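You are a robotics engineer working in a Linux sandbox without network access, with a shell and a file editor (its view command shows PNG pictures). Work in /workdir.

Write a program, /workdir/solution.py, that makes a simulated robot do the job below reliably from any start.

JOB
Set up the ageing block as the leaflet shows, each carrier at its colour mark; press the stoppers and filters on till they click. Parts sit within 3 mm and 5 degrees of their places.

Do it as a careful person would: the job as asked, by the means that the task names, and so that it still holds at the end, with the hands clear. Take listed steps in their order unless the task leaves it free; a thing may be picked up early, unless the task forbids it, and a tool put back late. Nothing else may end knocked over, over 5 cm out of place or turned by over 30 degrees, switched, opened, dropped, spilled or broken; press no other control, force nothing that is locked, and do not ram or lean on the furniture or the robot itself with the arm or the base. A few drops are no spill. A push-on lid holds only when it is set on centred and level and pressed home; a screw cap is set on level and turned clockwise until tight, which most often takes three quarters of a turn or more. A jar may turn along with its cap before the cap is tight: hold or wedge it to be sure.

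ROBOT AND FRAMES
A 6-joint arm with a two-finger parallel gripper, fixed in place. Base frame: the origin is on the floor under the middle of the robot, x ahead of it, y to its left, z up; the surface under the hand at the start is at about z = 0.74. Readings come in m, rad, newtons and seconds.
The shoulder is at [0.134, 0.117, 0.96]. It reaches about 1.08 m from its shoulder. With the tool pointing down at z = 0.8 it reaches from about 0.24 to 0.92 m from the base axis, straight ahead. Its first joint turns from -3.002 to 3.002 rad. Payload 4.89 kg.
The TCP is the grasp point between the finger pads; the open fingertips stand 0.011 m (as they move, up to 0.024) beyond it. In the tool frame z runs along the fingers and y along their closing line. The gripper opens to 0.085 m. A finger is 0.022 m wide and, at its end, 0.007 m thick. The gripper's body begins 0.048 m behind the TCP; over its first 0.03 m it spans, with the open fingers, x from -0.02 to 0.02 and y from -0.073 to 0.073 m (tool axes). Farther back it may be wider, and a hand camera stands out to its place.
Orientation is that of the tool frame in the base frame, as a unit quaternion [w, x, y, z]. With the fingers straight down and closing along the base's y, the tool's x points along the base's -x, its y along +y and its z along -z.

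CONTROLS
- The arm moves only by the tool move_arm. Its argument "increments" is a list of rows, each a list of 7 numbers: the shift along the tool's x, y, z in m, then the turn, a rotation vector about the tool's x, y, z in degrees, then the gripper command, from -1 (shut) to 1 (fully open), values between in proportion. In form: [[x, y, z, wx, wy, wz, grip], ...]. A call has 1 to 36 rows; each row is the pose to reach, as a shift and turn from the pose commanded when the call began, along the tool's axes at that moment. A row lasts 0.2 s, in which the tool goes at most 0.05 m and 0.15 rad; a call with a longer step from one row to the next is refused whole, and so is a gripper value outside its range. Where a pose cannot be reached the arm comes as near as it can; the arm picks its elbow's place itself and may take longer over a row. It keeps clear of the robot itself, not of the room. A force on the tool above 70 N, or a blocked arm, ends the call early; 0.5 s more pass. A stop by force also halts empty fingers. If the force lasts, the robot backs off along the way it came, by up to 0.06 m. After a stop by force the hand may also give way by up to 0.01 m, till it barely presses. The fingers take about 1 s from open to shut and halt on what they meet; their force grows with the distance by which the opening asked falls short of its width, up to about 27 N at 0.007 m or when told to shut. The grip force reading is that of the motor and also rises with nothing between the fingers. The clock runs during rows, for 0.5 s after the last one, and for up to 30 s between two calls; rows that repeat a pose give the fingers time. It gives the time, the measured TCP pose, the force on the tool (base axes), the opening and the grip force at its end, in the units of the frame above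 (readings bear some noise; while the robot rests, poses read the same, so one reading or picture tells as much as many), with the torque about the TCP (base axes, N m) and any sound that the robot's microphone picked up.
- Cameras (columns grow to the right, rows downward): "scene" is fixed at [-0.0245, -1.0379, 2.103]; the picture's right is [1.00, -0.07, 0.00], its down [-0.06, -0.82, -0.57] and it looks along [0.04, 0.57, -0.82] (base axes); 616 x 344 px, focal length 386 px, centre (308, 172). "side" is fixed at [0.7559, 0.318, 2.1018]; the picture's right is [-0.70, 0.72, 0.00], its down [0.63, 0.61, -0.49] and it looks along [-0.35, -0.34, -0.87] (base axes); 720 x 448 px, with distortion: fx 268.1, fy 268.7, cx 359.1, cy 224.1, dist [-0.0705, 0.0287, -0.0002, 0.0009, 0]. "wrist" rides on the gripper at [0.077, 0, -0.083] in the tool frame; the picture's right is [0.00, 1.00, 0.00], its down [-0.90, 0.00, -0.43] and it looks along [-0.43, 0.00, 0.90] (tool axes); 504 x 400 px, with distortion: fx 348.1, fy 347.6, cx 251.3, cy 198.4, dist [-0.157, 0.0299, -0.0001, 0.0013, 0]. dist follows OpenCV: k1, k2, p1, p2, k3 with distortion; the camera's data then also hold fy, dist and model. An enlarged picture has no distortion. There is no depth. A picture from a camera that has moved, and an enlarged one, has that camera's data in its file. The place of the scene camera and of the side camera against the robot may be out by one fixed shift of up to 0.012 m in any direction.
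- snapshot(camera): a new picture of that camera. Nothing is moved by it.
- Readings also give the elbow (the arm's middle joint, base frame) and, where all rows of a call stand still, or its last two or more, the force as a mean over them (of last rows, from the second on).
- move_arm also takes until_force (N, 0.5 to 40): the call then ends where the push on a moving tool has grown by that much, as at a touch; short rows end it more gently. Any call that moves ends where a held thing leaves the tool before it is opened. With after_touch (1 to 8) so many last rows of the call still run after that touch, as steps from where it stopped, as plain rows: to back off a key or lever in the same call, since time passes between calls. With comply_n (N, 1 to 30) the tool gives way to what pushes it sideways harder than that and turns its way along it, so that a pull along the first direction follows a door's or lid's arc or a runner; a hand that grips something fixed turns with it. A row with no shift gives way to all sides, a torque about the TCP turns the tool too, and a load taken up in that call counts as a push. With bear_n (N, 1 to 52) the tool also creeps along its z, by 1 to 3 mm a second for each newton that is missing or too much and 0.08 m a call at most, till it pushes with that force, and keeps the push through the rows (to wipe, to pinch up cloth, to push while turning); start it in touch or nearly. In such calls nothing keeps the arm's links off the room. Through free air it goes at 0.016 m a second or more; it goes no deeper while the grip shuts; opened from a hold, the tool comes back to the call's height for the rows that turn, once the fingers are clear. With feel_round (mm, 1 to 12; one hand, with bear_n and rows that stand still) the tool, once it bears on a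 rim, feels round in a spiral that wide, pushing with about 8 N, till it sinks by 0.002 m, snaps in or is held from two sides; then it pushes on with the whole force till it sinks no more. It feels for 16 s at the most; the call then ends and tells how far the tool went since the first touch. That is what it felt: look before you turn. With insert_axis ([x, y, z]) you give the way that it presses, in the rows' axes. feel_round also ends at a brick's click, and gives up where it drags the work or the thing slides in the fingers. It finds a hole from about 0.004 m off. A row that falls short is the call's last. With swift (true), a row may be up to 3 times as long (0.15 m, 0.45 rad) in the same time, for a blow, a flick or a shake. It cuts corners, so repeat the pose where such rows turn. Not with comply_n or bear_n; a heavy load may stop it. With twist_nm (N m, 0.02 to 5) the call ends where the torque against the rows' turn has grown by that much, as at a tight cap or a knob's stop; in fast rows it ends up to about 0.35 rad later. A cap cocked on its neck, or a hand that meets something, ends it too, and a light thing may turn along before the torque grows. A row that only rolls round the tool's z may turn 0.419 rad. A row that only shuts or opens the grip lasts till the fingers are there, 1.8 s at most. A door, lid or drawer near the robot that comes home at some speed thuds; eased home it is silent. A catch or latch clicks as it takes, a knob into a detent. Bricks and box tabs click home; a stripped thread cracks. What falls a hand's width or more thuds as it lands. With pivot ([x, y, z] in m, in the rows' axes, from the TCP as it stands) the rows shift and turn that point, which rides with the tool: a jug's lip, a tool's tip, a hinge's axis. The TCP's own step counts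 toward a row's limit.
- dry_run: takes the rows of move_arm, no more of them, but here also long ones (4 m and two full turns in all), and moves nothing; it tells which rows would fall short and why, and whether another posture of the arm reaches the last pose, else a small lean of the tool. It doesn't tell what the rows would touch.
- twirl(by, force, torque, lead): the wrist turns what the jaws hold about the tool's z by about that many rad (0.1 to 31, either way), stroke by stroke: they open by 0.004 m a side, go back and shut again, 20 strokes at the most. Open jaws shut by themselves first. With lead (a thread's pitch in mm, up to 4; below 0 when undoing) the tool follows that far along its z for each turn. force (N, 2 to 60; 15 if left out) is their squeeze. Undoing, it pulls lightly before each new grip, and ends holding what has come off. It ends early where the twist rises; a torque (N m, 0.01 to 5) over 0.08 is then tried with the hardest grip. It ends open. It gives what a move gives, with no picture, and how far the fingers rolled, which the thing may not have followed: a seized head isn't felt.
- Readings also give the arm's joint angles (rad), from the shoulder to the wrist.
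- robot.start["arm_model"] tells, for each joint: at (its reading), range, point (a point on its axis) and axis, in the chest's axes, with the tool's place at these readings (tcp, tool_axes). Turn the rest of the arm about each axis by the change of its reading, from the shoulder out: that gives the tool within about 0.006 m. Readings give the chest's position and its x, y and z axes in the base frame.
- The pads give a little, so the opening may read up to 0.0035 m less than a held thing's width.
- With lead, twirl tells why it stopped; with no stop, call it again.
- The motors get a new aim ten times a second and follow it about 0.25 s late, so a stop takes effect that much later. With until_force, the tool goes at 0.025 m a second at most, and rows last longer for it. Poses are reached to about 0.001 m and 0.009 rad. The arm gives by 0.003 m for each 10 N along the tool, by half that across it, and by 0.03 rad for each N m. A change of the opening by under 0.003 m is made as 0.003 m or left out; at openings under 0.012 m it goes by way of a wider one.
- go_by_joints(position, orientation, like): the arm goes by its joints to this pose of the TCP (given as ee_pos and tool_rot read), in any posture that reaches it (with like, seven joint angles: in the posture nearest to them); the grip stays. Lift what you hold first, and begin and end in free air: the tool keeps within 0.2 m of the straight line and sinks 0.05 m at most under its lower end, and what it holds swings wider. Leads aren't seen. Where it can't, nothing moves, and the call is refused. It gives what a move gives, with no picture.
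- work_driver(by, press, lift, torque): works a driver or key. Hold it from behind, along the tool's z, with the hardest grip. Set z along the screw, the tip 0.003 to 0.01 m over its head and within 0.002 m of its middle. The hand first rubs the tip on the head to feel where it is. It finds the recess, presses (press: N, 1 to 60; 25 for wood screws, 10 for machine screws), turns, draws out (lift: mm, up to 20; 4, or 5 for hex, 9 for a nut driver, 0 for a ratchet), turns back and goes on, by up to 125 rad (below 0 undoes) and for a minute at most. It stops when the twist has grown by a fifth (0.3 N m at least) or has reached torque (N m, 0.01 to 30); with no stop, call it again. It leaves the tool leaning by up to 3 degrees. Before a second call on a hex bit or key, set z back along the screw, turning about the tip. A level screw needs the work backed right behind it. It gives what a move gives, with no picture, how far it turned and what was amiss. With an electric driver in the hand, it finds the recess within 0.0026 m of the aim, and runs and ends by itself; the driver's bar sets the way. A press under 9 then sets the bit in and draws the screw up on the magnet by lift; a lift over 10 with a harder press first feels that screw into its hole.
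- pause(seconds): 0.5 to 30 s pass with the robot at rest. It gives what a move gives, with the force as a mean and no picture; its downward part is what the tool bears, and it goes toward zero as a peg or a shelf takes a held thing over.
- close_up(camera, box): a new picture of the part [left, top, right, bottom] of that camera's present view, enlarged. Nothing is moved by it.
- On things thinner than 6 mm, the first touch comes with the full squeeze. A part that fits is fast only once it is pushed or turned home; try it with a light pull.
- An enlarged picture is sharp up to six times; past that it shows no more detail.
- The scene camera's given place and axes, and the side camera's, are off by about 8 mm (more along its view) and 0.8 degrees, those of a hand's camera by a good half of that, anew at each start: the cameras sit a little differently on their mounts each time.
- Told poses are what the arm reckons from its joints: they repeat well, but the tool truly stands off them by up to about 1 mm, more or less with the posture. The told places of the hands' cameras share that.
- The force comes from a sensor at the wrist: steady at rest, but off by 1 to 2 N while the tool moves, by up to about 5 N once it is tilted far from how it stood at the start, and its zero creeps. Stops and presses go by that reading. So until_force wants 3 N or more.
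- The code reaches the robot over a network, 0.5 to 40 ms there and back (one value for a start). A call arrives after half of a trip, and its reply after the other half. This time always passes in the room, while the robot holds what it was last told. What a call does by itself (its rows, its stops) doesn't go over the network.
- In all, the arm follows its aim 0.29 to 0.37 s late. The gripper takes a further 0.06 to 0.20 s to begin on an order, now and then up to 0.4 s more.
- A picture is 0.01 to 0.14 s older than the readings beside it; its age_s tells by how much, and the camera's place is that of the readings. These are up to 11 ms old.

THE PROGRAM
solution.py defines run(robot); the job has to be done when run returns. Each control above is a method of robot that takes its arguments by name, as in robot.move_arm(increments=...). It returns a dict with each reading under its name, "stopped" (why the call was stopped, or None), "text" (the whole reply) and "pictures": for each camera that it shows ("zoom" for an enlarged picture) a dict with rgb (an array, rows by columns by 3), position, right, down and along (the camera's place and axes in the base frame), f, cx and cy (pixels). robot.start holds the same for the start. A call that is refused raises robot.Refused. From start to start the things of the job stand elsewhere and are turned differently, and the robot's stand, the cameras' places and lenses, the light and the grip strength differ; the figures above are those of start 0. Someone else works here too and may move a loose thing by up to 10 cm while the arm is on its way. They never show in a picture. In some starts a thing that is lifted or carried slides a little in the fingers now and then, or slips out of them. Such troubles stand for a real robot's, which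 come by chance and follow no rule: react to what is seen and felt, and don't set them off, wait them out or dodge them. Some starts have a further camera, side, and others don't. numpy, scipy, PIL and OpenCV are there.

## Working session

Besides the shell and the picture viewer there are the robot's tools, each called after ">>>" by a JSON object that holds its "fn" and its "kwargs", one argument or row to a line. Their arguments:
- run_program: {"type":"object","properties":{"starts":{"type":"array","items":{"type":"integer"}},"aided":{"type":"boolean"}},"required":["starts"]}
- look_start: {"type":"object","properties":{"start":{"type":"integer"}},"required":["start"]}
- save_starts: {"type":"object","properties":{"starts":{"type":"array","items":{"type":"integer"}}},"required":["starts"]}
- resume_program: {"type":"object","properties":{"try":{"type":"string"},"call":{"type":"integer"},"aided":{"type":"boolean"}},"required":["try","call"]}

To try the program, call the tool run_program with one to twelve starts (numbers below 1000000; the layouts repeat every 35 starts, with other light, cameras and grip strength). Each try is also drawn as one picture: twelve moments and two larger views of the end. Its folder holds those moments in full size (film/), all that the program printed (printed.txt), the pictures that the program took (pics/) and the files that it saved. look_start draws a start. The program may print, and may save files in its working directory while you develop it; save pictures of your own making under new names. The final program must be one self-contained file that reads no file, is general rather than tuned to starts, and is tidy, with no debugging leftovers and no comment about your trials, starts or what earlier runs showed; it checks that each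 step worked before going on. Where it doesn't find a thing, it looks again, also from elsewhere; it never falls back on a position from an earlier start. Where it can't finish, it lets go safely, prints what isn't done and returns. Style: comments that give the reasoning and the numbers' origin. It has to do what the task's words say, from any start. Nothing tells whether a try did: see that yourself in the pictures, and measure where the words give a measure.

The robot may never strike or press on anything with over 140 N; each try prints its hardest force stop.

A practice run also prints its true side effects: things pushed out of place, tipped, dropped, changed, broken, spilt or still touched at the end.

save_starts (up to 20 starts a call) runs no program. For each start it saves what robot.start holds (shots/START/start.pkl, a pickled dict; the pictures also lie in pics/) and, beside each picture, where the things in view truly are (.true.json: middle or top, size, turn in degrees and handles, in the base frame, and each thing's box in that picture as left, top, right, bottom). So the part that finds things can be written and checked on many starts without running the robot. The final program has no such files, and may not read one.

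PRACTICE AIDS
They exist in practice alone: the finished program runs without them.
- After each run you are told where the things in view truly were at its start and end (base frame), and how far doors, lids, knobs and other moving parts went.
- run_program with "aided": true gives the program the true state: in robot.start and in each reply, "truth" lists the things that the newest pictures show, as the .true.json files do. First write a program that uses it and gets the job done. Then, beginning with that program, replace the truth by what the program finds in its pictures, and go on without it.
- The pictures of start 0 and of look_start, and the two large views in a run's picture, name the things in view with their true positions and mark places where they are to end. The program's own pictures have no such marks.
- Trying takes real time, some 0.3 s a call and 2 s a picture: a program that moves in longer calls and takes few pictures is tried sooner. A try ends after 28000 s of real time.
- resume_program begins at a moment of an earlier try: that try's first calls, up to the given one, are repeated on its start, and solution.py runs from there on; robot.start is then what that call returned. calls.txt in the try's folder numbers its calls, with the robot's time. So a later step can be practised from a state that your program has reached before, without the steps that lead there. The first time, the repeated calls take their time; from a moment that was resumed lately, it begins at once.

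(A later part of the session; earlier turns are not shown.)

```bash
cd /workdir && cat src/a_head.py src/b_arm.py src/c_picture.py
```

```text
"""Sets up the air ageing block as its leaflet shows."""
import functools
import itertools

import cv2
import numpy as np
from scipy import fft, ndimage
from scipy.optimize import least_squares
from scipy.spatial import cKDTree
from scipy.spatial.transform import Rotation

UP = np.array([0.0, 0.0, 1.0])
BENCH = 0.74


# ---------------------------------------------------------------- geometry

def norm(v):
    return np.sqrt((v * v).sum(-1))


def unit(v):
    return v / np.maximum(norm(v), 1e-12)[..., None]


def turn(rotvec):
    return Rotation.from_rotvec(rotvec).as_matrix()


def rotvec(matrix):
    return Rotation.from_matrix(matrix).as_rotvec()


def level(yaw):
    """The level direction at this yaw."""
    return np.stack([np.cos(yaw), np.sin(yaw), np.zeros_like(yaw)], -1)


def frame(axis, side):
    """Axes with z along axis and y as near to side as can be."""
    y = unit(side - (side * axis).sum(-1, keepdims=True) * axis)
    axis = np.broadcast_to(axis, y.shape)
    return np.stack([np.cross(y, axis), y, axis], -1)


def angle(a, b):
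    return np.degrees(np.arccos(np.clip((a * b).sum(-1), -1, 1)))


def grid(*ranges):
    return np.stack(np.meshgrid(*ranges, indexing="ij"), -1).reshape(-1, len(ranges))


def span(low, high, step):
    return np.linspace(low, high, int(np.ceil((high - low) / step - 1e-9)) + 1)


def best_of(found):
    """Of (score, thing) pairs, the one with the highest score."""
    return max(found, key=lambda pair: pair[0])


class Pose:
    """A place and axes (columns)."""

    def __init__(self, at, axes):
        self.at, self.axes = np.asarray(at, float), np.asarray(axes, float)

    @property
    def axis(self):
        return self.axes[:, 2]

    def __call__(self, points):
        return np.asarray(points) @ self.axes.T + self.at

    def __mul__(self, other):
        return Pose(self(other.at), self.axes @ other.axes)

    def inverse(self):
        return Pose(-self.at @ self.axes, self.axes.T)

    def shifted(self, by):
        return Pose(self.at + by, self.axes)

    def nudged(self, step):
        """Shifted by step[:3] and turned by step[3:], both in the outer axes."""
        return Pose(self.at + step[:3], turn(step[3:6]) @ self.axes)


# ---------------------------------------------------------------- the arm's shape

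# Link lengths and joint ranges, worked out from robot.start["arm_model"].
SHOULDER = np.array([0.06, 0.0, 0.96])
UPPER, FORE, SIDE, WRIST, HAND = 0.425, 0.392, 0.134, 0.100, 0.242
# The ranges are narrowed to stay off the ends, the stretched elbow and the wrist's dead points.
JOINT_LOW = np.array([-2.6, -1.2, 0.16, -1.05, 0.45, -2.92])
JOINT_HIGH = np.array([2.6, 1.85, 2.55, 4.3, 2.69, 2.92])


def forward(q):
    """Joint angles (..., 6) -> TCP, tool axes and the chain elbow, wrist 1, wrist 2, wrist 3."""
    q = np.asarray(q, float)
    sin, cos = (lambda a: np.sin(a)[..., None]), (lambda a: np.cos(a)[..., None])
    out, side = level(q[..., 0]), level(q[..., 0] + np.pi / 2)
    fore, pitch = q[..., 1] + q[..., 2], q[..., 1] + q[..., 2] - q[..., 3]
    link = cos(pitch) * out - sin(pitch) * UP
    z = sin(q[..., 4]) * np.cross(side, link) + cos(q[..., 4]) * side
    x = -cos(q[..., 5]) * link - sin(q[..., 5]) * np.cross(z, link)
    elbow = SHOULDER + UPPER * (sin(q[..., 1]) * out + cos(q[..., 1]) * UP)
    first = elbow + FORE * (sin(fore) * out + cos(fore) * UP)
    second = first + SIDE * side
    third = second + WRIST * link
    return third + HAND * z, np.stack([x, np.cross(z, x), z], -1), (elbow, first, second, third)


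def inverse(at, axes):
    """Joint angles (elbow up) for TCP poses, and whether they lie within range."""
    x, z = axes[..., 0], axes[..., 2]
    wrist = at - HAND * z - SHOULDER
    q0 = np.arctan2(wrist[..., 1], wrist[..., 0]) - np.arcsin(SIDE / np.maximum(norm(wrist[..., :2]), SIDE))
    out, side = level(q0), level(q0 + np.pi / 2)
    pitch = np.arctan2(-(z * out).sum(-1), -z[..., 2])
    link = np.cos(pitch)[..., None] * out - np.sin(pitch)[..., None] * UP
    rest = wrist - WRIST * link
    far, high = (rest * out).sum(-1), rest[..., 2]
    bend = np.clip((far ** 2 + high ** 2 - UPPER ** 2 - FORE ** 2) / (2 * UPPER * FORE), -1, 1)
    q2 = np.arccos(bend)
    q1 = np.arctan2(far, high) - np.arctan2(FORE * np.sin(q2), UPPER + FORE * bend)
    q4 = np.arccos(np.clip((z * side).sum(-1), -1, 1))
    q5 = np.arctan2(-(x * np.cross(z, link)).sum(-1), -(x * link).sum(-1))
    q = np.stack([q0, q1, q2, q1 + q2 - pitch, q4, q5], -1)
    return q, ((q > JOINT_LOW) & (q < JOINT_HIGH)).all(-1)


def tip_depth(opening):
    """How far the fingertips stand beyond the TCP: 0.024 shut, 0.011 open, on the links' arc."""
    return np.sqrt(0.057 ** 2 - (opening / 2 - 0.0058) ** 2) - 0.0327


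def finger_boxes(opening):
    """Pads, outer links and knuckles of both fingers as (low, high) corners in the tool frame."""
    half, tip = opening / 2, tip_depth(opening)
    wide = 0.064 + 0.11 * opening
    one = [((-0.011, half, tip - 0.020), (0.011, half + 0.008, tip)),
           ((-0.011, half, tip - 0.038), (0.011, half + 0.012, tip - 0.020)),
           ((-0.018, half + 0.002, tip - 0.056), (0.018, half + 0.028, tip - 0.038)),
           ((-0.020, 0.0, -0.100), (0.020, wide, -0.048))]
    other = [((lo[0], -hi[1], lo[2]), (hi[0], -lo[1], hi[2])) for lo, hi in one]
    return np.array(one + other)


# ---------------------------------------------------------------- pictures

class Picture:
    """A wrist picture without distortion, with its camera's pose and the fingers masked."""

    def __init__(self, data, tool, opening, eye):
        self.rgb = np.ascontiguousarray(data["rgb"])
        self.height, self.width = self.rgb.shape[:2]
        self.f = data["f"]
        # The given centre counts from the picture's corner; indices count from a pixel's middle.
        self.centre = np.array([data["cx"], data["cy"]]) - 0.5
        if "dist" in data:
            lens = np.array([[self.f, 0, self.centre[0]], [0, data["fy"], self.centre[1]], [0, 0, 1]])
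            plain = np.array([[self.f, 0, self.centre[0]], [0, self.f, self.centre[1]], [0, 0, 1]])
            maps = cv2.initUndistortRectifyMap(lens, np.asarray(data["dist"], float), None, plain,
                                               (self.width, self.height), cv2.CV_32FC1)
            self.rgb = cv2.remap(self.rgb, *maps, cv2.INTER_CUBIC, borderMode=cv2.BORDER_REPLICATE)
        axes = np.column_stack([data["right"], data["down"], data["along"]])
        self.told = Pose(data["position"], Rotation.from_matrix(axes).as_matrix())
        self.mount(eye)
        self.open = np.pad(np.ones((self.height - 4, self.width - 4), bool), 2)
        for low, high in finger_boxes(opening):
            self.cover(tool(grid(*zip(low - 0.001, high + 0.001))))

    def mount(self, eye):
        """Corrects the told camera pose by eye, a shift and a turn in the camera's axes."""
        self.camera = self.told * Pose(eye[:3], turn(eye[3:]))

    def cover(self, corners):
        """Leaves out what lies behind the convex thing with these corners."""
        mask = np.zeros(self.open.shape, np.uint8)
        cv2.fillConvexPoly(mask, cv2.convexHull(np.clip(self.project(corners), -9999, 9999).astype(np.int32)), 1)
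        self.leave_out(mask)

    def strike_out(self, lines):
        """Leaves out these lines (each an array of points) and 0.0012 m on both sides of them."""
        mask = np.zeros(self.open.shape, np.uint8)
        for line in lines:
            if ((line - self.camera.at) @ self.camera.axis > 0.03).all():
                pixels = np.clip(np.round(self.project(line)), -9999, 9999).astype(np.int32)
                cv2.polylines(mask, [pixels], False, 1, max(int(0.0024 * self.scale(line.mean(0))), 3))
        self.leave_out(mask)

    def leave_out(self, mask):
        self.open &= mask == 0
        self.edges.cache_clear()

    def project(self, points):
        local = (points - self.camera.at) @ self.camera.axes
        return local[..., :2] / np.maximum(local[..., 2:], 1e-3) * self.f + self.centre

    def ray(self, pixels):
        plane = (np.asarray(pixels, float) - self.centre) / self.f
        return unit(plane @ self.camera.axes[:, :2].T + self.camera.axes[:, 2])

    def on_level(self, pixels, z):
        """Where the pixels' rays meet the level plane at height z."""
        rays = self.ray(pixels)
        return self.camera.at + rays * ((z - self.camera.at[2]) / np.minimum(rays[..., 2], -1e-3))[..., None]

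    def scale(self, point):
        """Pixels per metre at the point."""
        return self.f / max((point - self.camera.at) @ self.camera.axes[:, 2], 0.02)

    def index(self, pixels):
        """Rows and columns; what falls outside lands on the masked border."""
        return (np.clip(pixels[..., 1] + 0.5, 0, self.height - 1).astype(np.intp),
                np.clip(pixels[..., 0] + 0.5, 0, self.width - 1).astype(np.intp))

    def shows(self, points):
        return self.open[self.index(self.project(points))]

    # Derived images are large, so only those used last are kept.
    @functools.lru_cache(8)
    def smooth(self, blur=1.0):
        return cv2.GaussianBlur(self.rgb.astype(np.float32), (0, 0), blur)

    def colours(self, points):
        """The colours at those of the points that the picture shows."""
        index = self.index(self.project(points))
        return self.smooth()[index][self.open[index]]

    def slopes(self, blur):
        """The squares of the gradients as complex numbers, summed over the colours."""
        image = contrast(self.smooth(blur))
        return ((cv2.Sobel(image, -1, 1, 0) + 1j * cv2.Sobel(image, -1, 0, 1)) ** 2).sum(-1) / 64

    def grain(self):
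        """The slope (grey levels a pixel) below which an edge can't be told from the grain."""
        power = np.abs(self.slopes(1.0))
        return float(np.clip(4.5 * np.sqrt(np.percentile(power[self.open] if self.open.any() else power, 30)), 1.2, 5))

    def sharp_edges(self):
        """Edge directions as complex numbers: twice the gradient's angle, length up to 1.

        The length saturates so that faint glass counts like a black hole."""
        field = self.slopes(1.0)
        # A shadow's soft edge is as steep in a blurred picture; only what a sharp one adds counts.
        power = np.maximum(np.sqrt(np.abs(field)) - np.sqrt(np.abs(self.slopes(3.5))), 0) ** 2
        floor = np.maximum((0.75 * self.grain) ** 2, 0.35 * cv2.dilate(power, np.ones((3, 3))))
        return (field * power / (power + floor) / (0.75 * np.abs(field) + 1e-9)).astype(np.complex64)

    @functools.lru_cache(12)
    def edges(self, spread):
        """The edge directions widened by spread (pixels), for a coarse search."""
        sharp = self.sharp_edges * self.open
        soft = cv2.GaussianBlur(np.dstack([sharp.real, sharp.imag]), (0, 0), spread)
        field = (soft[..., 0] + 1j * soft[..., 1]) * float(np.hypot(1, spread / 1.5))
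        return field / np.maximum(1, np.abs(field)) * self.open


def contrast(rgb):
    """Brightness and two colour differences; colour is weighted up, since shadows have none."""
    mix = np.array([[0.33, 0.9, -0.4], [0.34, -0.9, -0.4], [0.33, 0.0, 0.8]], np.float32)
    return rgb @ mix


def sample(image, pixels):
    """Bilinear samples at an (n, m, 2) array of pixels."""
    pixels = pixels.astype(np.float32)
    return cv2.remap(image, pixels[..., 0], pixels[..., 1], cv2.INTER_LINEAR, borderMode=cv2.BORDER_REPLICATE)


def trace(picture, points, tangents):
    """Outline points in a picture, with their unit normals there."""
    pixels = picture.project(points)
    along = unit(picture.project(points + 1e-4 * tangents) - pixels)
    return pixels, np.stack([-along[..., 1], along[..., 0]], -1)


def agreement(picture, points, tangents, spread):
    """From -1 to 1 for each outline point: how well an edge of the picture runs along there."""
    pixels, normals = trace(picture, points, tangents)
    return (picture.edges(spread)[picture.index(pixels)] * (normals[..., 0] - 1j * normals[..., 1]) ** 2).real


def nearest_edges(picture, pixels, normals, reach):
    """For each outline point the offset (pixels) of the likeliest edge across it, and a weight."""
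    steps = np.arange(-np.ceil(reach) - 2, np.ceil(reach) + 2.1, 0.5)
    line = pixels[:, None] + steps[None, :, None] * normals[:, None]
    along = np.stack([normals[:, 1], -normals[:, 0]], -1)[:, None]
    rows = [contrast(sample(picture.smooth(0.8), line + k * along)) for k in (-1.5, 0, 1.5)]
    mean = sum(rows) / 3
    slope = norm(mean[:, 2:] - mean[:, :-2])
    askew = norm(rows[2] - rows[0])[:, 1:-1] / 3
    middle, before, after = slope[:, 1:-1], slope[:, :-2], slope[:, 2:]
    peak = (middle >= before) & (middle > after) & (askew[:, 1:-1] < 0.6 * middle)
    peak &= picture.open[picture.index(line[:, 2:-2])]
    strength = peak * middle ** 2 / (middle ** 2 + (1.5 * picture.grain) ** 2)
    best = (strength * middle ** 0.25 * np.exp(-(steps[2:-2] / reach) ** 2)).argmax(1)
    pick = np.arange(len(pixels)), best
    bow = np.minimum(before[pick] - 2 * middle[pick] + after[pick], -1e-6)
    return steps[2:-2][best] + np.clip(0.25 * (before[pick] - after[pick]) / bow, -0.25, 0.25), strength[pick]


def fit_outline(outline, leeway, pictures, reaches, noise=0.0004):
    """Fits parameters so that an outline falls on the pictures' edges (Gauss-Newton).

    outline(x, picture) gives points, tangents and which are in sight; x starts at 0 and is held
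    there with the deviations in leeway. reaches (m) say how far edges are sought in each round.
    Returns x, its deviations and the share of the outline that lies on edges in each picture."""
    leeway = np.asarray(leeway, float)
    x, free = np.zeros(len(leeway)), np.flatnonzero(leeway)
    deviation, shares = leeway.copy(), np.zeros(len(pictures))
    for reach in reaches:
        slopes, offsets, weights, widths = [], [], [], []
        for k, picture in enumerate(pictures):
            points, tangents, seen = outline(x, picture)
            seen = seen & picture.shows(points)
            shares[k] = 0
            if seen.sum() < 8:
                continue
            pixels, normals = trace(picture, points[seen], tangents[seen])
            scale = picture.scale(points[seen].mean(0))
            width = max(reach * scale, 1.5)
            offset, weight = nearest_edges(picture, pixels, normals, width)
            shares[k] = np.mean(weight * (np.abs(offset) < max(0.0006 * scale, 1.2)))
            slope = np.empty((len(pixels), len(free)))
            for column, j in enumerate(free):
                moved = outline(x + 1e-5 * (np.arange(len(x)) == j), picture)[0]
                slope[:, column] = ((picture.project(moved[seen]) - pixels) * normals).sum(1) / 1e-5
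            spread = np.hypot(noise * scale, 0.7)
            slopes.append(slope / spread), offsets.append(offset / spread)
            weights.append(weight), widths.append(np.full(len(offset), 0.35 * width / spread))
        if not slopes:
            break
        slope, offset, weight, width = map(np.concatenate, (slopes, offsets, weights, widths))
        step, prior = np.zeros(len(free)), leeway[free] ** -2.0
        for loosen in (3, 2, 1, 1, 1):
            robust = weight / (1 + ((offset - slope @ step) / (loosen * width)) ** 2) ** 2
            normal = slope.T @ (slope * robust[:, None]) + np.diag(prior)
            step = np.linalg.solve(normal, slope.T @ (robust * offset) - prior * x[free])
        x[free] += step
        deviation[free] = np.sqrt(np.diag(np.linalg.inv(normal)))
    return x, deviation, shares


def circle(centre, radius, count):
    """Points and tangents of a level circle."""
    turns = np.linspace(0, 2 * np.pi, 2 * count + 1)[1::2]
    return np.asarray(centre) + radius * level(turns), level(turns + np.pi / 2)


def polyline(corners, step):
    """Points and tangents along straight stretches, short of their corners."""
    points, tangents = [], []
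    for a, b in zip(np.array(corners[:-1], float), np.array(corners[1:], float)):
        count = max(int(round(norm(b - a) / step)), 1)
        points.append(a + (b - a) * ((np.arange(count) + 0.5) / count)[:, None])
        tangents.append(np.tile(unit(b - a), (count, 1)))
    return np.vstack(points), np.vstack(tangents)


def rectangle(x0, x1, y0, y1, z, step):
    return polyline([(x0, y0, z), (x1, y0, z), (x1, y1, z), (x0, y1, z), (x0, y0, z)], step)


def joined(curves):
    return tuple(np.concatenate(column) for column in zip(*curves))
```

```bash
cd /workdir && cat src/i_grips.py src/l_job.py
```

```text
# ---------------------------------------------------------------- how to take a part

class Grip:
    """One way to hold a part: its pose in the tool frame (hold), the width between the pads,
    and how far the tool leans from the part's axis (None if it is held by its end faces)."""

    def __init__(self, hold, width, cost, lean=None):
        self.hold, self.width, self.cost, self.lean = hold, width, cost, lean
        # Leaning the camera's way, a part hides its own lower end and the place it is to go.
        self.seating_cost = np.inf if lean is None else cost + (lean / 40) ** 2 + max(lean - 15, 0) / 10


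def side_grips(kind, handle):
    """Grips across the part, the tool leaning to its axis by any angle."""
    low, high, radius = next(solid for solid in kind.solids if solid[0] < handle < solid[1])
    tip, line = tip_depth(2 * radius), span(low, high, 0.0005) - handle
    short = high - low < 0.02
    for lean, x, back in grid(span(-150, 150, 7.5), (-0.008, -0.004, 0.0, 0.004, 0.008) if short else (0.0,),
                              (0.001, 0.0035, 0.006, 0.009, 0.013)):
        axis = np.array([np.sin(np.radians(lean)), 0, -np.cos(np.radians(lean))])
        anchor = np.array([x, 0, tip - back])
        # The pads touch along a line; the longer it is, the less the part can swing.
        touch = anchor + line[:, None] * axis
        depth = tip - touch[(np.abs(touch[:, 0]) < 0.010) & (touch[:, 2] < tip) & (touch[:, 2] > tip - 0.035), 2]
        length = 0.0005 * len(depth)
        if length > 0.006:
            cost = 4 * max(1 - length / (0.010 if short else 0.020), 0) + 100 * abs(x) + 10 * (kind.handles[0] - handle)
            # With the line at the pads' very ends, a thick part would be squeezed out.
            cost += (radius > 0.01) * max(1 - depth.mean() / 0.005, 0)
            yield Grip(Pose(anchor - handle * axis, frame(axis, np.array([0, 1.0, 0]))), 2 * radius, cost, lean)


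def face_grips(kind):
    """Grips on the end faces of a short part, or of the dial beside its stem."""
    low, high = kind.solids[-1, :2] if kind is THERMOMETER else (-kind.half, kind.half)
    for sign, back in grid((-1, 1), [-0.004] if kind is THERMOMETER else [0.004, 0.008]):
        axis = np.array([0, sign, 0.0])
        at = (tip_depth(high - low) - back) * UP - (low + high) / 2 * axis
        yield Grip(Pose(at, frame(axis, np.array([1.0, 0, 0]))), high - low, 1.5)


@functools.cache
def grips(kind):
    """The grips in which only the pads meet the part."""
    ways = [grip for handle in kind.handles for grip in side_grips(kind, handle)]
    if kind not in (TUBE, CARRIER):
        ways += face_grips(kind)
    alone, fitting = World(), []
    for grip in ways:
        alone.parts = [Part(kind, grip.hold)]
        spheres = hand_spheres(grip.width)
        gap = alone.gaps(spheres[:, :3]) - spheres[:, 3]
        if gap[:FINGER_SPHERES].min() > -0.0005 and gap[FINGER_SPHERES:].min() > 0.006:
            fitting.append(grip)
    return fitting


SPINS = np.radians(np.arange(0, 360, 7.5))
# How far each finger stands off a part before it shuts and after it opens.
GAPE = 0.007
# How high a held part waits over its hole; from there the camera sees the hole past it.
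HOVER = 0.025


def crowding(fingers, rest):
    """The cost of little room. Fingers are placed to about 1 mm; the rest is roughly modelled."""
    return np.where((fingers < 0.0012) | (rest < 0.005), np.inf,
                    3 * np.maximum(1 - fingers / 0.007, 0) ** 2 + 4 * np.maximum(1 - rest / 0.025, 0) ** 2)


class Options:
    """The tool's poses for a part at one pose, by grip and by spin about the part's axis.

    The hand must also fit when raised by rise. Costs start as lower bounds from the arm's reach
    and the bench alone; weigh() adds the other things for the grips that matter."""

    def __init__(self, world, part, pose, rise, skip=(), only=None):
        if part.kind is not CARRIER and abs(pose.axis[2]) < 0.99:
            # A round part may be taken as turned so that at spin 0 the fingers close level.
            pose = Pose(pose.at, frame(pose.axis, np.cross(UP, pose.axis)))
        self.world, self.pose, self.skip, self.grips = world, pose, (part, *skip), [only] if only else grips(part.kind)
        backs = [grip.hold.inverse() for grip in self.grips]
        spun = pose.axes @ turn(np.outer(SPINS, UP))
        self.at = pose.at + np.einsum("sij,gj->gsi", spun, [back.at for back in backs])
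        self.axes = spun @ np.array([back.axes for back in backs])[:, None]
        tilt = angle(self.axes[..., 2], -UP)
        self.q, fits = inverse(self.at, self.axes)
        self.above, fits_above = inverse(self.at + rise * UP, self.axes)
        slack = np.minimum(self.q - JOINT_LOW, JOINT_HIGH - self.q).min(-1)
        self.ease = np.where(fits & fits_above & (tilt < 66), np.maximum(1 - slack / 0.2, 0)
                             + (tilt / 45) ** 2 + 0.1 * np.abs(self.q[..., 5]), np.inf)
        self.cost, self.weighed = self.ease.copy(), np.zeros(len(backs), bool)
        for g, grip in enumerate(self.grips):
            spheres = hand_spheres(grip.width)
            height = self.at[g, :, 2:] + self.axes[g, :, 2] @ spheres[:, :3].T - spheres[:, 3] - BENCH
            self.cost[g] += crowding(height[:, :FINGER_SPHERES].min(1), height[:, FINGER_SPHERES:].min(1))

    def weigh(self, g):
        spins = np.flatnonzero(np.isfinite(self.cost[g]))
        if len(spins) and not self.weighed[g]:
            q, above, width = self.q[g, spins], self.above[g, spins], self.grips[g].width
            way = np.vstack([q + share * (above - q) for share in (0, 0.4, 1)])
            fingers, rest = (room.reshape(3, -1).min(0) for room in self.world.room(way, width + 2 * GAPE, self.skip))
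            fingers = np.minimum(fingers, self.world.room(q, width, self.skip)[0])
            tips = self.at[g, spins, None] + fingertips(width + 2 * GAPE) @ self.axes[g, spins].transpose(0, 2, 1)
            off = tips[:, :, None] - self.world.snags
            snagged = ((norm(off[..., :2]) < 0.012) & (off[..., 2] < 0.002)).sum((1, 2))
            self.cost[g, spins] = self.ease[g, spins] + crowding(fingers, rest) + 2 * snagged
        self.weighed[g] = True

    def tool(self, g, spin):
        return Pose(self.at[g, spin], self.axes[g, spin])


class Plan:
    """Where the tool takes a part (pick) and where it lets go (drop), the part then being at goal."""

    def __init__(self, cost, grip=None, pick=None, drop=None, goal=None, seating=False):
        self.cost, self.grip, self.pick, self.drop, self.goal, self.seating = cost, grip, pick, drop, goal, seating


def plan_move(start, goal, seating, limit=np.inf, keyed=False):
    """The cheapest pair of options with one grip. A keyed part may only end half a turn on."""
    own = np.array([grip.seating_cost if seating else grip.cost for grip in start.grips])
    bound, best = own + start.cost.min(1) + goal.cost.min(1), Plan(limit)
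    barred = np.where(keyed & (np.abs(np.sin(SPINS[:, None] - SPINS)) > 0.01), np.inf, 0)
    for g in np.argsort(bound):
        if bound[g] >= best.cost:
            break
        start.weigh(g)
        if own[g] + start.cost[g].min() + goal.cost[g].min() < best.cost:
            goal.weigh(g)
            total = own[g] + start.cost[g][:, None] + goal.cost[g] + barred
            i, j = np.unravel_index(total.argmin(), total.shape)
            if total[i, j] < best.cost:
                best = Plan(total[i, j], start.grips[g], start.tool(g, i), goal.tool(g, j), goal.pose, seating)
    return best


def free_spots(world, part, away_from=None):
    """The roomiest level places among the fixtures, where there is sure to be bench."""
    corners = np.vstack([pose(grid(*fixture.boxes[1].T[:2], (0,))) for fixture, pose in world.fixtures.items()])[:, :2]
    hull = cv2.convexHull(corners.astype(np.float32))
    places = grid(*[span(low, high, 0.015) for low, high in zip(corners.min(0), corners.max(0))])
    spots = np.array([(x, y, BENCH) for x, y in places if cv2.pointPolygonTest(hull, (x, y), True) > 0.025])
    spots[:, 2] = world.floor(spots)
    ring = min(part.kind.half + 0.005, 0.04) * level(np.radians(np.arange(0, 360, 30)))
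    spots = spots[(world.floor(spots[:, None] + ring) == spots[:, 2:]).all(1)]
    over = spots + 0.03 * UP
    room = np.minimum(world.gaps(over, (part,), boards=False), world.clutter_gaps(over))
    merit = room - 0.3 * np.maximum(np.abs(norm(spots[:, :2] - SHOULDER[:2]) - 0.62) - 0.1, 0)
    if away_from is not None:
        merit -= np.maximum(0.3 - norm(spots - away_from), 0)
    chosen = []
    for k in np.argsort(-merit):
        if len(chosen) < 3 and all(norm(spots[k] - spot) > 0.06 for spot in chosen):
            chosen.append(spots[k])
    return chosen


def halts(world, part, most_tilt=100, away_from=None):
    """Free poses in which a part may be set down; a lying one with its top end about toward the robot."""
    spheres = part.kind.spheres()
    for spot in free_spots(world, part, away_from):
        for tilt, height in part.kind.rests:
            for off in () if tilt > most_tilt else (140, -140, 105, -105) if tilt % 180 else (0,):
                pose = Pose(spot + height * UP, tilted(tilt, bearing(spot) + np.radians(off)))
                centres = pose(spheres[:, :3])
                room = np.minimum(world.gaps(centres, (part,), boards=False), world.clutter_gaps(centres))
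                if (room - spheres[:, 3]).min() > 0.012 and world.floor(centres).max() <= spot[2]:
                    yield pose


def plan_seating(world, part, seat, skip=()):
    """Straight to the seat if that goes well enough; else to a free spot, to be taken anew."""
    start, end = Options(world, part, part.pose, 0.05, skip), Options(world, part, seat, part.kind.sink + HOVER)
    keyed = part.kind is CARRIER
    best = plan_move(start, end, True, keyed=keyed)
    # A halt on the way is worth about as much as a grip that leans by 60 degrees.
    detour = 3.5
    for halt in halts(world, part) if best.cost > detour + 2 else ():
        between = Options(world, part, halt, 0.05)
        first = plan_move(start, between, False, 2 * (best.cost - detour))
        if first.grip:
            then = plan_move(between, end, True, best.cost - detour - first.cost / 2, keyed)
            if then.grip:
                first.cost = detour + first.cost / 2 + then.cost
                best = first
    return best


# ---------------------------------------------------------------- the job

def candidates(world, kind, socket):
    """The loose parts that may go into this socket; a carrier has to have the hue of its mark."""
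    parts = [part for part in world.loose() if part.kind is kind]
    # Hues are unit vectors: 0.7 allows 45 degrees, and red, green and blue lie about 120 apart.
    return [part for part in parts if kind is not CARRIER or part.hue @ socket.hue > 0.7]


def in_the_way(world, kind, seat):
    """The loose parts that lie where a part has to pass on its way to the seat."""
    way = seat(np.outer(span(-kind.half, kind.half + kind.sink, 0.005), UP))
    way = way[way[:, 2] > BLOCK.top - 0.005]
    return [part for part in world.loose() if part.gaps(way).min() < kind.radius]


def lift_for(world, part):
    """How far a part has to be lifted to be free: further if it is in a hole of the block."""
    local = world.fixtures[BLOCK].inverse()(part.pose.at)
    in_hole = np.hypot(local[0] - BLOCK.holes[:, 0], local[1]).min() < 0.012
    return max(0.05, in_hole * (part.kind.seat + part.kind.sink + HOVER - local[2]))


def plan_aside(world, part, away_from=None):
    """The cheapest way to take a part to a free place."""
    start, best = Options(world, part, part.pose, 0.05), Plan(np.inf)
    for halt in halts(world, part, 180, away_from):
        plan = plan_move(start, Options(world, part, halt, 0.05), False, best.cost)
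        best = plan if plan.grip else best
    return best


def neighbours_in_the_way(world, part, seat):
    """The fewest loose parts near this one without which it could be seated."""
    near = [other for other in world.loose() if other is not part and norm(other.pose.at - part.pose.at) < 0.25]
    if not (near and plan_seating(world, part, seat, near).grip):
        return []
    for other in sorted(near, key=lambda other: -norm(other.pose.at - part.pose.at)):
        rest = [one for one in near if one is not other]
        if rest and plan_seating(world, part, seat, rest).grip:
            near = rest
    return near


def plan_step(world, part, seat):
    """Which part to move and how, to get this part toward its seat (with seat None: out of the way).

    One that can't be seated from where it is goes to a roomier place, or its neighbours do. The
    clutter's outline is generous, so at last the hand may brush it; it comes in by feel."""
    for brush in (0.0, 0.008, 0.016):
        world.brush = brush
        plan = plan_seating(world, part, seat) if seat else Plan(np.inf)
        moved, plan = part, plan if plan.grip else plan_aside(world, part)
        for other in neighbours_in_the_way(world, part, seat) if seat and not plan.grip else ():
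            if not plan.grip:
                moved, plan = other, plan_aside(world, other, part.pose.at)
        if plan.grip:
            break
    world.brush = 0.0
    if not plan.grip:
        raise Trouble(f"there is no way to get hold of the {part}")
    return moved, plan


def advance(arm, kind, socket):
    """One move toward filling a socket with a part of this kind; tells whether one now sits there."""
    world = arm.world
    seat = socket.seat(world.fixtures[BLOCK], kind)
    parts = candidates(world, kind, socket)
    if not parts:
        raise Trouble(f"no {kind.name} for it is to be seen")
    # What lies over the socket goes first; then the easiest part, which makes room for the others.
    first = in_the_way(world, kind, seat) or parts
    part = min(first, key=lambda part: plan_seating(world, part, seat).cost) if len(first) > 1 else first[0]
    if not inspect(arm, part):
        look_round(arm)
        return False
    part, plan = plan_step(world, part, seat if part in parts else None)
    note("plan", part, plan.cost, plan.seating, plan.grip.lean, angle(plan.pick.axis, -UP), angle(plan.drop.axis, -UP))
    take(arm, part, plan, lift_for(world, part))
    if not plan.seating:
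        set_down(arm, plan.drop)
        if not inspect(arm, part):
            look_round(arm)
        return False
    seat_held(arm, socket)
    # What has clicked stays in any case: pulling at it would draw out what it sits on.
    if kind.clicks or sits(arm, part, socket):
        part.placed, socket.parts[kind] = True, part
    if kind.clicks and not sits(arm, part, socket):
        print(f"the {part} in {socket.name} has clicked, but isn't seen to sit squarely")
    return part.placed


def hand_up(arm):
    arm.line(Pose(*forward(arm.raised(arm.pose, CRUISE))[:2]), until_force=15)


def recover(arm):
    """After a step went wrong: sets down what is still held and brings the hand up."""
    for _ in range(2):
        try:
            if holding(arm):
                put_aside(arm)
        except Trouble:
            hand_up(arm)
    if holding(arm):
        # With no way to a free place, it is lowered where it is till it touches.
        lower(arm, arm.pose.shifted((BENCH - arm.pose.at[2]) * UP), 0)
        release(arm)
    arm.held = None
    hand_up(arm)


def fill(arm, kind, socket):
    """Tries till a part of this kind sits in the socket; tells whether it does."""
    troubles = 0
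    for _ in range(12):
        try:
            if kind in socket.parts or advance(arm, kind, socket):
                # Whatever goes onto a carrier may have turned it.
                if CARRIER in socket.parts and not true_up(arm, socket):
                    print(f"the carrier in {socket.name} may not face the front squarely")
                return True
        except Trouble as trouble:
            print(f"{kind.name} for {socket.name}: {trouble}")
            try:
                recover(arm)
                if troubles >= 4:
                    break
                # A lost part may lie anywhere; and at a second mishap the map itself may be at fault.
                if troubles or any(part.pose is None for part in arm.world.parts):
                    look_round(arm, troubles)
            except Trouble as trouble:
                print(f"while starting afresh: {trouble}")
            troubles += 1
    return kind in socket.parts


def take_stock(arm, bores):
    """Finds the block, calibrates the camera on it, finds the parts and reads the marks."""
    world = arm.world
    world.move_block(find_block(arm))
    # Till the camera is calibrated, a first survey only serves to keep the arm off tall things.
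    world.cloud = stereo_cloud(survey(arm, bearing(world.fixtures[BLOCK].at)))
    map_clutter(world)
    block, pictures = calibrate(arm, world.fixtures[BLOCK])
    world.move_block(block)
    pictures += look_round(arm)
    for bore in bores:
        # The marks are on the front of the block's base, in line with the bores.
        mark = grid(bore.x + span(-0.008, 0.008, 0.004), (-0.046, -0.043, -0.040), (-0.045,))
        bore.hue = hue(world, pictures, world.fixtures[BLOCK](mark))


def work_through(arm, steps):
    """Takes the steps in their order; one that fails holds up only those that build on it."""
    held_up = []
    for kind, socket in steps:
        if socket not in held_up and not fill(arm, kind, socket):
            held_up.append(socket)


def run(robot):
    arm = Arm(robot, World())
    home = arm.pose
    names = "bore 1", "bore 2", "bore 3", "the small hole"
    *bores, hole = [Socket(name, x) for name, x in zip(names, BLOCK.holes[:, 0])]
    # The leaflet's order.
    steps = [(THERMOMETER, hole)] + [(kind, bore) for kind in (TUBE, CARRIER, STOPPER, FILTER) for bore in bores]
    arm.world.parts = [Part(kind) for kind, _ in steps]
    # What is left after one round gets a second, since the bench is clearer by then.
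    for _ in range(2):
        try:
            if bores[0].hue is None:
                take_stock(arm, bores)
            work_through(arm, steps)
            recover(arm)
            arm.travel(home)
        except Trouble as trouble:
            print(f"interrupted: {trouble}")
        steps = [(kind, socket) for kind, socket in steps if kind not in socket.parts]
        if not steps:
            print("All is set up.")
            return
    print("Not done: " + ", ".join(f"{kind.name} in {socket.name}" for kind, socket in steps))
```

```bash
cd /workdir && cat src/k_hands.py
```

```text
# ---------------------------------------------------------------- taking and setting down

# A push (N) that tells a touch from the 1 to 2 N by which the reading is off in motion.
TOUCH = 4.0
# Rows this long (m) take the tool along at 7.5 mm/s; a stop takes 0.35 s, and so comes some 9 N late.
CREEP = 0.0015
# A stopper is gripped only this much (m) under its width, with some 10 N: a hard grip would squash
# its bore, which is just 1.2 mm wider than the stem.
GENTLE = 0.0057
# How far a held part may be off its expected pose: shifts across, along the closing line and upward
# (m), roll, pitch and spin (rad), then its apparent size and its squash (shares; blur changes them by
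# 1 or 2 %). On its rest it keeps its height and slant; aloft it may sink between the pads and swing.
RESTING = (0.0015, 0.002, 0.0002, 0.02, 0.003, 0.3, 0.02, 0.03)
ALOFT = (0.001, 0.001, 0.003, 0.01, 0.05, 0.1, 0.02, 0.0)
# Against the size that it showed on its rest, a thick part's size tells a slide along the line of sight.
SLID = (0.004, 0.001, 0.004, 0.01, 0.05, 0.1, 0.004, 0.01)


def holding(arm):
    """Whether the fingers still press on something as wide as the part; the pads give by up to 0.0035 m."""
    return (arm.held is not None and arm.reading["grasp_force"] > 0.6 and arm.opening > 0.0003
            and -0.005 - 0.005 * arm.held.kind.soft < arm.opening - arm.grip.width < 0.003)


def fit_held(arm, picture, leeway, start=(0.0,) * 6):
    """Fits the held part to the picture, beginning this far (shifts and turns) off its expected pose.

    Returns the share of edges found, its pose in the tool frame, and its apparent size and squash."""
    kind, tool, hold = arm.held.kind, arm.pose, arm.hold
    closing, start = np.array([0, 1.0, 0]), np.array([*start, *arm.looks])
    shifts = frame(UP @ tool.axes, closing)
    turns = np.column_stack([np.cross(closing, hold.axis), closing, hold.axis])
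    handle = hold.inverse()((tip_depth(arm.opening) - 0.008) * UP)[2] * UP
    squash = min(arm.opening / arm.grip.width, 1) if kind.soft else 1

    def moved(x):
        pivot = Pose(hold(handle), hold.axes).nudged(np.concatenate([shifts @ x[:3], turns @ x[3:6]]))
        return Pose(pivot(-handle), pivot.axes)

    def outline(x, _):
        x = start + x
        pose = moved(x)
        points, tangents, seen = kind.outline(pose, tool.inverse()(picture.camera.at))
        # It is scaled about its lower end, which has to be right for the end to find its hole.
        end = pose(-kind.half * UP)
        points = end + (points - end) * (1 + x[6]) * (1, squash + x[7], 1)
        return tool(points), tangents @ tool.axes.T, seen

    x, _, shares = fit_outline(outline, (*leeway[:7], leeway[7] * kind.soft), [picture],
                               (0.0025, 0.0015, 0.001, 0.0005, 0.0005))
    return shares[0], moved(start + x), (start + x)[6:]


def held_picture(arm):
    return arm.world.strike_out(arm.close_up(extent(arm.held.kind, arm.pose * arm.hold), 0.01))


def grasp(arm, part, grip, tool):
    """Takes the open hand down to this pose and shuts it on the part."""
    world, kind = arm.world, part.kind
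    arm.set_fingers(grip.width + 2 * GAPE)
    above = tool.shifted(0.05 * UP)
    arm.travel(above)
    # It may have been moved while the arm was on its way.
    picture = arm.close_up(extent(kind, part.pose), 0.008)
    in_view = picture.shows(extent(kind, part.pose)).mean() > 0.3
    pose, shares = fit_part(world, part, part.pose, [world.strike_out(picture)], (0.002, 0.001),
                            (0.001, 0.001, 0.0003, 0, 0, 0.01))
    note("hover", part, shares, apart(kind, pose, part.pose), in_view, picture=picture)
    if in_view and not part.placed and (shares[0] < 0.3 or apart(kind, pose, part.pose) > 0.004):
        raise Trouble(f"the {part} is no longer where it was")
    arm.line(tool, until_force=TOUCH)
    if 0.002 < norm(arm.pose.at - tool.at) < 0.008:
        # So far down there are only leads and plugs, off which a fingertip slides.
        note("nudge", arm.pose.at - tool.at)
        arm.line(tool.shifted(-0.001 * UP), step=CREEP / 3, until_force=2 * TOUCH)
    snags = np.vstack([world.snags, arm.pose(fingertips(arm.asked))])
    if norm(arm.pose.at - tool.at) > 0.0025:
        note("blocked", arm.pose.at - tool.at, arm.reading["stopped"])
        world.snags = snags
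        arm.line(above)
        raise Trouble(f"the fingers met something on the way to the {part}")
    arm.set_fingers(grip.width - GENTLE if kind.soft else 0)
    arm.held, arm.grip, arm.hold, arm.looks = part, grip, arm.pose.inverse() * part.pose, (0.0, 0.0)
    note("grip", part, arm.opening, grip.width, grip.lean, arm.reading["grasp_force"], arm.force)
    if not holding(arm):
        world.snags = snags
        release(arm)
        raise Trouble(f"the fingers didn't get hold of the {part}")


def take(arm, part, plan, rise):
    """Grips a part as planned and lifts it by rise."""
    grasp(arm, part, plan.grip, plan.pick)
    # The pads have centred it, and may have rolled it.
    picture = held_picture(arm)
    share, hold, looks = fit_held(arm, picture, RESTING)
    note("taken", part, share, (hold.at - arm.hold.at) * 1000, np.degrees(rotvec(hold.axes @ arm.hold.axes.T)), looks, picture=picture, curves=[part.kind.outline(arm.pose * hold, picture.camera.at)], keep=arm)
    if share > 0.35 and apart(part.kind, hold, arm.hold) < 0.005:
        arm.hold, arm.looks = hold, looks
    part.pose = None
    if arm.line(arm.pose.shifted(rise * UP), until_force=15) or not holding(arm):
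        raise Trouble(f"the {part} didn't come up ({arm.reading['stopped']})")


def release(arm):
    """Opens the fingers a little and draws them up and off the part."""
    arm.held.pose = arm.pose * arm.hold
    arm.held = None
    arm.set_fingers(max(arm.grip.width, arm.opening) + 2 * GAPE)
    arm.line(arm.pose.shifted(0.05 * UP), step=0.01)


def sight_held(arm):
    """Measures how the part sits between the pads; it may have slid or swung. Returns by how much."""
    kind, picture, before = arm.held.kind, held_picture(arm), arm.hold
    thick, thin = kind.radius > 0.015, kind in (THERMOMETER, CARRIER)

    def best_fit(leeway, across, closing, up, pitch):
        fits = [fit_held(arm, picture, leeway, start)[:2] for start in grid(across, closing, up, [0], pitch, [0])]
        return max(fits, key=lambda fit: fit[0] - 5 * apart(kind, before, fit[1]))

    # Both fingers together shift by up to 0.002 m along their closing line as the part comes free.
    share, hold = best_fit(ALOFT, [0], [-0.0015, 0, 0.0015], span(-0.009, 0.003, 0.003) if thin else [0], [0])
    other_share, other = best_fit(SLID if thick else ALOFT, [-0.003, 0, 0.003], [hold.at[1] - before.at[1]],
                                  span(-0.009, 0.003, 0.003), span(-0.45, 0.45, 0.15))
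    first = share  # dbg
    # One rim is easily taken for the next, so a fit far off has to be clearly better.
    if other_share > share + 0.12 or (thick and other_share > share and apart(kind, hold, other) > 0.002):
        share, hold = other_share, other
    note("held", arm.held, share, (hold.at - arm.hold.at) * 1000, np.degrees(rotvec(hold.axes @ arm.hold.axes.T)), "first", first, "other", other_share, picture=picture, curves=[arm.held.kind.outline(arm.pose * hold, picture.camera.at)], keep=arm)
    if share < 0.35:
        raise Trouble(f"the {arm.held} can't be made out in the fingers")
    arm.hold = hold
    return apart(kind, before, hold)


def placing(arm, goal, rise, keyed=False):
    """The best pose of the tool that brings the held part to goal: (cost, pose)."""
    options = Options(arm.world, arm.held, goal, rise, only=Grip(arm.hold, arm.grip.width, 0.0))
    options.weigh(0)
    costs = options.cost[0] + 0.5 * np.abs(options.q[0] - arm.joints) @ EFFORT
    costs[keyed & (np.abs(np.sin(SPINS)) > 0.01)] = np.inf
    return costs.min(), options.tool(0, costs.argmin())


def lower(arm, goal, beyond, force=TOUCH):
    """Goes down to goal and up to beyond past it, creeping near it, till the part is borne."""
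    above = goal.shifted(0.005 * UP)
    if arm.pose.at[2] > above.at[2] and arm.line(above, step=0.004, until_force=force):
        return
    arm.line(goal.shifted(-beyond * UP), step=CREEP, until_force=force)


def set_down(arm, tool):
    """Sets the held part down, the tool being at this pose when it rests."""
    arm.travel(tool.shifted(0.05 * UP))
    lower(arm, tool, 0.012)
    note("set down", arm.held, (arm.pose.at - tool.at) * 1000, arm.reading["stopped"])
    release(arm)


def put_aside(arm):
    """Gets rid of the held part at a free place, in any way that it can rest there."""
    world, part = arm.world, arm.held
    cost, tool = min([placing(arm, halt, 0.05) for halt in halts(world, part, 180)] + [(np.inf, None)],
                     key=lambda pair: pair[0])
    if not np.isfinite(cost):
        # No pose suits, so it is lowered as it hangs, till it touches.
        spot = free_spots(world, part)[0]
        spheres = arm.load()
        low = (arm.pose(spheres[:, :3])[:, 2] - spheres[:, 3]).min()
        middle = (arm.pose * arm.hold).at
        tool = arm.pose.shifted(spot - (middle[0], middle[1], min(low, arm.lowest(arm.joints[None])[0])))
    set_down(arm, tool)


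# ---------------------------------------------------------------- seating

def sight_target(arm, socket):
    """Where the held part's middle is as it enters, and at the end; None if the place isn't seen.

    Part and place are seen in one view, so the arm's and the camera's errors drop out."""
    world, kind, block = arm.world, arm.held.kind, arm.world.fixtures[BLOCK]
    seat, carrier = socket.seat(block, kind), socket.parts.get(CARRIER)
    if carrier:
        picture = arm.close_up(extent(STEM, carrier.pose)[:-1], 0.02)
    else:
        stretch = np.clip([socket.x - 0.06, socket.x + 0.06], -0.115, 0.115)
        picture = arm.close_up(block(grid(stretch, (-0.03, 0.03), (0,))), 0.008)
    for low, high, radius in () if kind.glass else kind.solids:
        rims = np.vstack([circle((0, 0, z), radius + 0.0005, 16)[0] for z in (low, high)])
        picture.cover((arm.pose * arm.hold)(rims))

    def fit_stem(start):
        x, _, shares = fit_outline(lambda x, _: STEM.outline(carrier.pose.shifted(start + x), picture.camera.at),
                                   (0.002, 0.002, 0), [picture], (0.002, 0.001, 0.0005))
        return shares[0] - 20 * norm(start + x), start + x

    if carrier:
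        # The stem has some play in the tube and in the stopper.
        share, shift = best_of([fit_stem(start) for start in grid((-0.003, 0, 0.003), (-0.003, 0, 0.003), (0,))])
        mouth = carrier.pose(CARRIER.half * UP) + shift
        curves = [STEM.outline(carrier.pose.shifted(shift), picture.camera.at)]  # dbg
    else:
        pose, (share,) = fit_fixture(BLOCK, block, [picture], (0.002, 0.001, 0.0005), height=0.0003)
        shift = socket.seat(pose, kind).at - seat.at
        # A tube may lean a little in its bore.
        lean = socket.parts[TUBE].pose.axis * (TUBE.seat + TUBE.half) if TUBE in socket.parts else 0
        mouth = seat.at + shift + lean
        curves = [BLOCK.outline(pose)]  # dbg
    note("target", share, shift * 1000, (mouth - seat.at)[:2] * 1000, picture=picture, curves=curves)
    if share < 0.35 or norm(shift) > 0.005:
        return None
    return np.array([*mouth[:2], seat.at[2] + kind.sink]), seat.at + shift * (1, 1, 0)


def enter(arm, axes, mouth, feel):
    """Brings the held part's middle to mouth and on into the opening; tells whether it went in."""
    kind = arm.held.kind
    over = Pose(mouth + 0.005 * UP - axes @ arm.hold.at, axes)
    inside = over.shifted(-(0.005 + min(0.01, kind.sink / 2)) * UP)
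    if not arm.line(over, step=0.005, until_force=TOUCH):
        arm.settle(over)
    # After a stop the hand may have backed off, so a slower touch follows.
    if not (arm.line(inside, step=CREEP, until_force=TOUCH + 2)
            and arm.line(inside, step=CREEP / 3, until_force=TOUCH)):
        # In a gentle grip a part that has missed tips or slides unfelt.
        return not kind.soft or sight_held(arm) < 0.0045
    note("rim", ((arm.pose * arm.hold).at - mouth) * 1000, arm.force)
    if feel:
        arm.rows([arm.pose], rest=3, bear_n=8, feel_round=4, insert_axis=[float(v) for v in -UP @ arm.pose.axes])
        note("felt", ((arm.pose * arm.hold).at - mouth) * 1000, arm.reading["text"][-200:])
    else:
        # A picture leaves open how far along the line of sight the part's end is; the touch tells.
        sight_held(arm)
        part = arm.pose * arm.hold
        sight = part(-kind.half * UP) - arm.pose(LENS)
        depth = np.clip(mouth[2] - part.at[2], -0.008, 0.008)
        arm.hold = arm.pose.inverse() * part.shifted(sight * depth / sight[2])
    return arm.clicked or (arm.pose * arm.hold).at[2] < mouth[2] - 0.004


def push_home(arm, end):
    """Slides the held part down till its middle is at end; tells whether it is home."""
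    kind = arm.held.kind
    home = Pose(end - arm.pose.axes @ arm.hold.at, arm.pose.axes)
    if kind.soft:
        # Only a hard grip can press it, which is safe once its plug (0.014 m long) is at the tube.
        for force in (TOUCH, 2 * TOUCH):
            lower(arm, home.shifted(0.003 * UP), 0, force)
            if arm.pose.at[2] < home.at[2] + 0.016:
                break
        else:
            return False
        arm.set_fingers(0)
    for force in (15, 22, 30, 38) if kind.clicks else (TOUCH + 2, 10, 15):
        if not arm.clicked:
            # The arm gives by 0.3 mm a newton.
            lower(arm, home, 0.008 + 0.0003 * force, force)
        left = arm.pose.at[2] - home.at[2]
        note("push", force, left * 1000, arm.force, arm.opening, arm.clicked)
        if arm.clicked if kind.clicks else left < 0.003:
            return True
    # It may have slid down between the pads unseen. So deep in, it can be let go and looked at.
    return not kind.clicks and left < 0.02


def seat_held(arm, socket):
    """Brings the held part into its socket and lets go of it there."""
    world, part, kind = arm.world, arm.held, arm.held.kind
    misses, searched = 0, False
    for _ in range(8):
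        seat = socket.seat(world.fixtures[BLOCK], kind)
        cost, tool = placing(arm, seat, kind.sink + HOVER, kind is CARRIER)
        if not np.isfinite(cost):
            raise Trouble(f"the {part} can't be seated as it is held")
        arm.travel(tool.shifted((kind.sink + HOVER) * UP))
        if sight_held(arm) > 0.006:
            continue
        target = sight_target(arm, socket)
        if target is None and searched:
            raise Trouble(f"the place for the {part} can't be made out")
        if target is None:
            searched = True
            refit_block(arm, find_block(arm))
            continue
        cost, tool = placing(arm, seat, kind.sink + HOVER, kind is CARRIER)
        if not np.isfinite(cost) or angle(tool.axes[:, 1], arm.pose.axes[:, 1]) > 25:
            continue
        mouth, end = target
        arm.clicked = False
        entered = enter(arm, tool.axes, mouth, feel=misses > 0 and not kind.soft)
        # Where it was felt in, the touch knows the place better than the camera.
        if entered and push_home(arm, end + ((arm.pose * arm.hold).at - mouth) * (1, 1, 0)):
            return release(arm)
        if not holding(arm):
            raise Trouble(f"the {part} slipped out of the fingers")
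        if entered and kind.clicks and not arm.asked:
            # Squeezed onto the stem, it would pull the carrier out with it.
            release(arm)
            break
        misses += 1
        rise = seat.at[2] + kind.sink + HOVER - (arm.pose * arm.hold).at[2]
        if arm.line(arm.pose.shifted(rise * UP), until_force=15) or misses > 2:
            break
    raise Trouble(f"the {part} doesn't go home")


def refit_block(arm, block):
    """Measures the block anew from above, near this pose."""
    pictures = []
    for side in (-1, 1):
        overlook(arm, bearing(block.at) + side * 0.15, min(norm(block.at[:2] - SHOULDER[:2]) - 0.15, 0.66), 1.22, 7)
        pictures.append(arm.close_up(block(BLOCK.points), 0.02))
    block, shares = fit_fixture(BLOCK, block, pictures)
    note("block", block.at, shares)
    if shares.max() > 0.5:
        arm.world.move_block(block)


def sits(arm, part, socket):
    """Checks from close by that a part sits at its place, within the job's 3 mm and 5 degrees."""
    world, kind = arm.world, part.kind
    tried = []
    for attempt in range(3):
        if attempt == 2:
            # The block is not fixed, and may have been pushed along.
            refit_block(arm, world.fixtures[BLOCK])
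        seat = socket.seat(world.fixtures[BLOCK], kind)
        pictures, sights = close_views(arm, part, seat, tried)
        tried += sights
        pose, shares = fit_part(world, part, Pose(seat.at, frame(UP, part.pose.axes[:, 1])), pictures)
        note("sits", part, shares, (pose.at - seat.at) * 1000, angle(pose.axis, UP), picture=pictures[0], curves=[kind.outline(pose, pictures[0].camera.at)])
        off = pose.at - seat.at
        # Sideways the hole leaves it 2 mm of play at most, so there the camera's own 1.5 mm are allowed for.
        if shares.mean() > 0.45 and abs(off[2]) < 0.003 and norm(off[:2]) < 0.0045 and angle(pose.axis, UP) < 4.5:
            part.pose = pose
            if CARRIER in socket.parts:
                # What sits on the stem has centred it.
                carrier = socket.parts[CARRIER]
                carrier.pose = Pose((*pose.at[:2], carrier.pose.at[2]), frame(UP, carrier.pose.axes[:, 1]))
            return True
    return False


def twist(arm, socket):
    """By how much (rad) a carrier is turned from its place, by an enlarged view of its specimens."""
    world, carrier = arm.world, socket.parts[CARRIER]
    seat = socket.seat(world.fixtures[BLOCK], CARRIER)
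    # Seen from low down and up to 50 degrees from face on, one strip shifts against the other by
    # some 0.2 mm a degree; at 25 degrees their edges stand apart best.
    views = [(tool, sight, abs(90 - angle(unit(sight * (1, 1, 0)), seat.axes[:, 0])))
             for tool, sight in arm.viewpoints(seat(-0.01 * UP), (0.2, 0.24, 0.28, 0.33), (48, 55, 62))]
    tried = []
    for _ in range(3 if views else 0):
        tool, sight, _ = min(views, key=lambda view: 0.3 * arm.effort(view[0]) + 4 * norm(view[0](LENS) - seat.at)
                             + 3 * view[1][2] ** 2 + ((view[2] - 25) / 30) ** 2 + 5 * (view[2] > 50)
                             + sum(max(2 - angle(view[1], other) / 15, 0) for other in tried))
        tried.append(sight)
        arm.travel(tool)
        picture = arm.close_up(seat(np.outer((-0.03, 0.008), UP)), 0.012)

        def fit(across, spin):
            start = np.concatenate([across * unit(np.cross(sight, UP)), spin * UP])
            x, _, shares = fit_outline(lambda x, _: WAIST.outline(seat.nudged(start + x), picture.camera.at),
                                       (0.0015, 0.0015, 0.001, 0, 0, 0.2), [picture],
                                       (0.002, 0.001, 0.0005, 0.0003), noise=0.0001)
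            return shares[0], start + x

        share, x = best_of([fit(*start) for start in grid((-0.0015, 0, 0.0015), np.radians(np.arange(-90, 90, 6)))])
        note("twist", np.degrees(x[5]), share, x[:3] * 1000, angle(sight, -UP), abs(90 - angle(unit(sight * (1, 1, 0)), seat.axes[:, 0])), picture=picture, curves=[WAIST.outline(seat.nudged(x), picture.camera.at)], truth=seat)
        if share > 0.55:
            carrier.pose = Pose(carrier.pose.at, seat.nudged(x).axes)
            return (x[5] + np.pi / 2) % np.pi - np.pi / 2
    raise Trouble("the carrier's specimens can't be made out")


def true_up(arm, socket):
    """Turns a carrier where it stands, by its stem or its filter, till it is well within the job's 5 degrees."""
    for _ in range(4):
        off = twist(arm, socket)
        if abs(off) < np.radians(3.5 if FILTER in socket.parts else 2.5):
            return True
        carrier = socket.parts[CARRIER]
        part = socket.parts.get(FILTER, carrier)
        options = Options(arm.world, part, part.pose, 0.05, (carrier,))
        plan = plan_move(options, options, True)
        if not plan.grip:
            break
        grasp(arm, part, plan.grip, plan.pick)
        back = Pose(part.pose.at, turn(-off * UP)) * Pose(-part.pose.at, np.eye(3))
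        arm.line(back * arm.pose)
        carrier.pose = back * carrier.pose
        release(arm)
    return False
```

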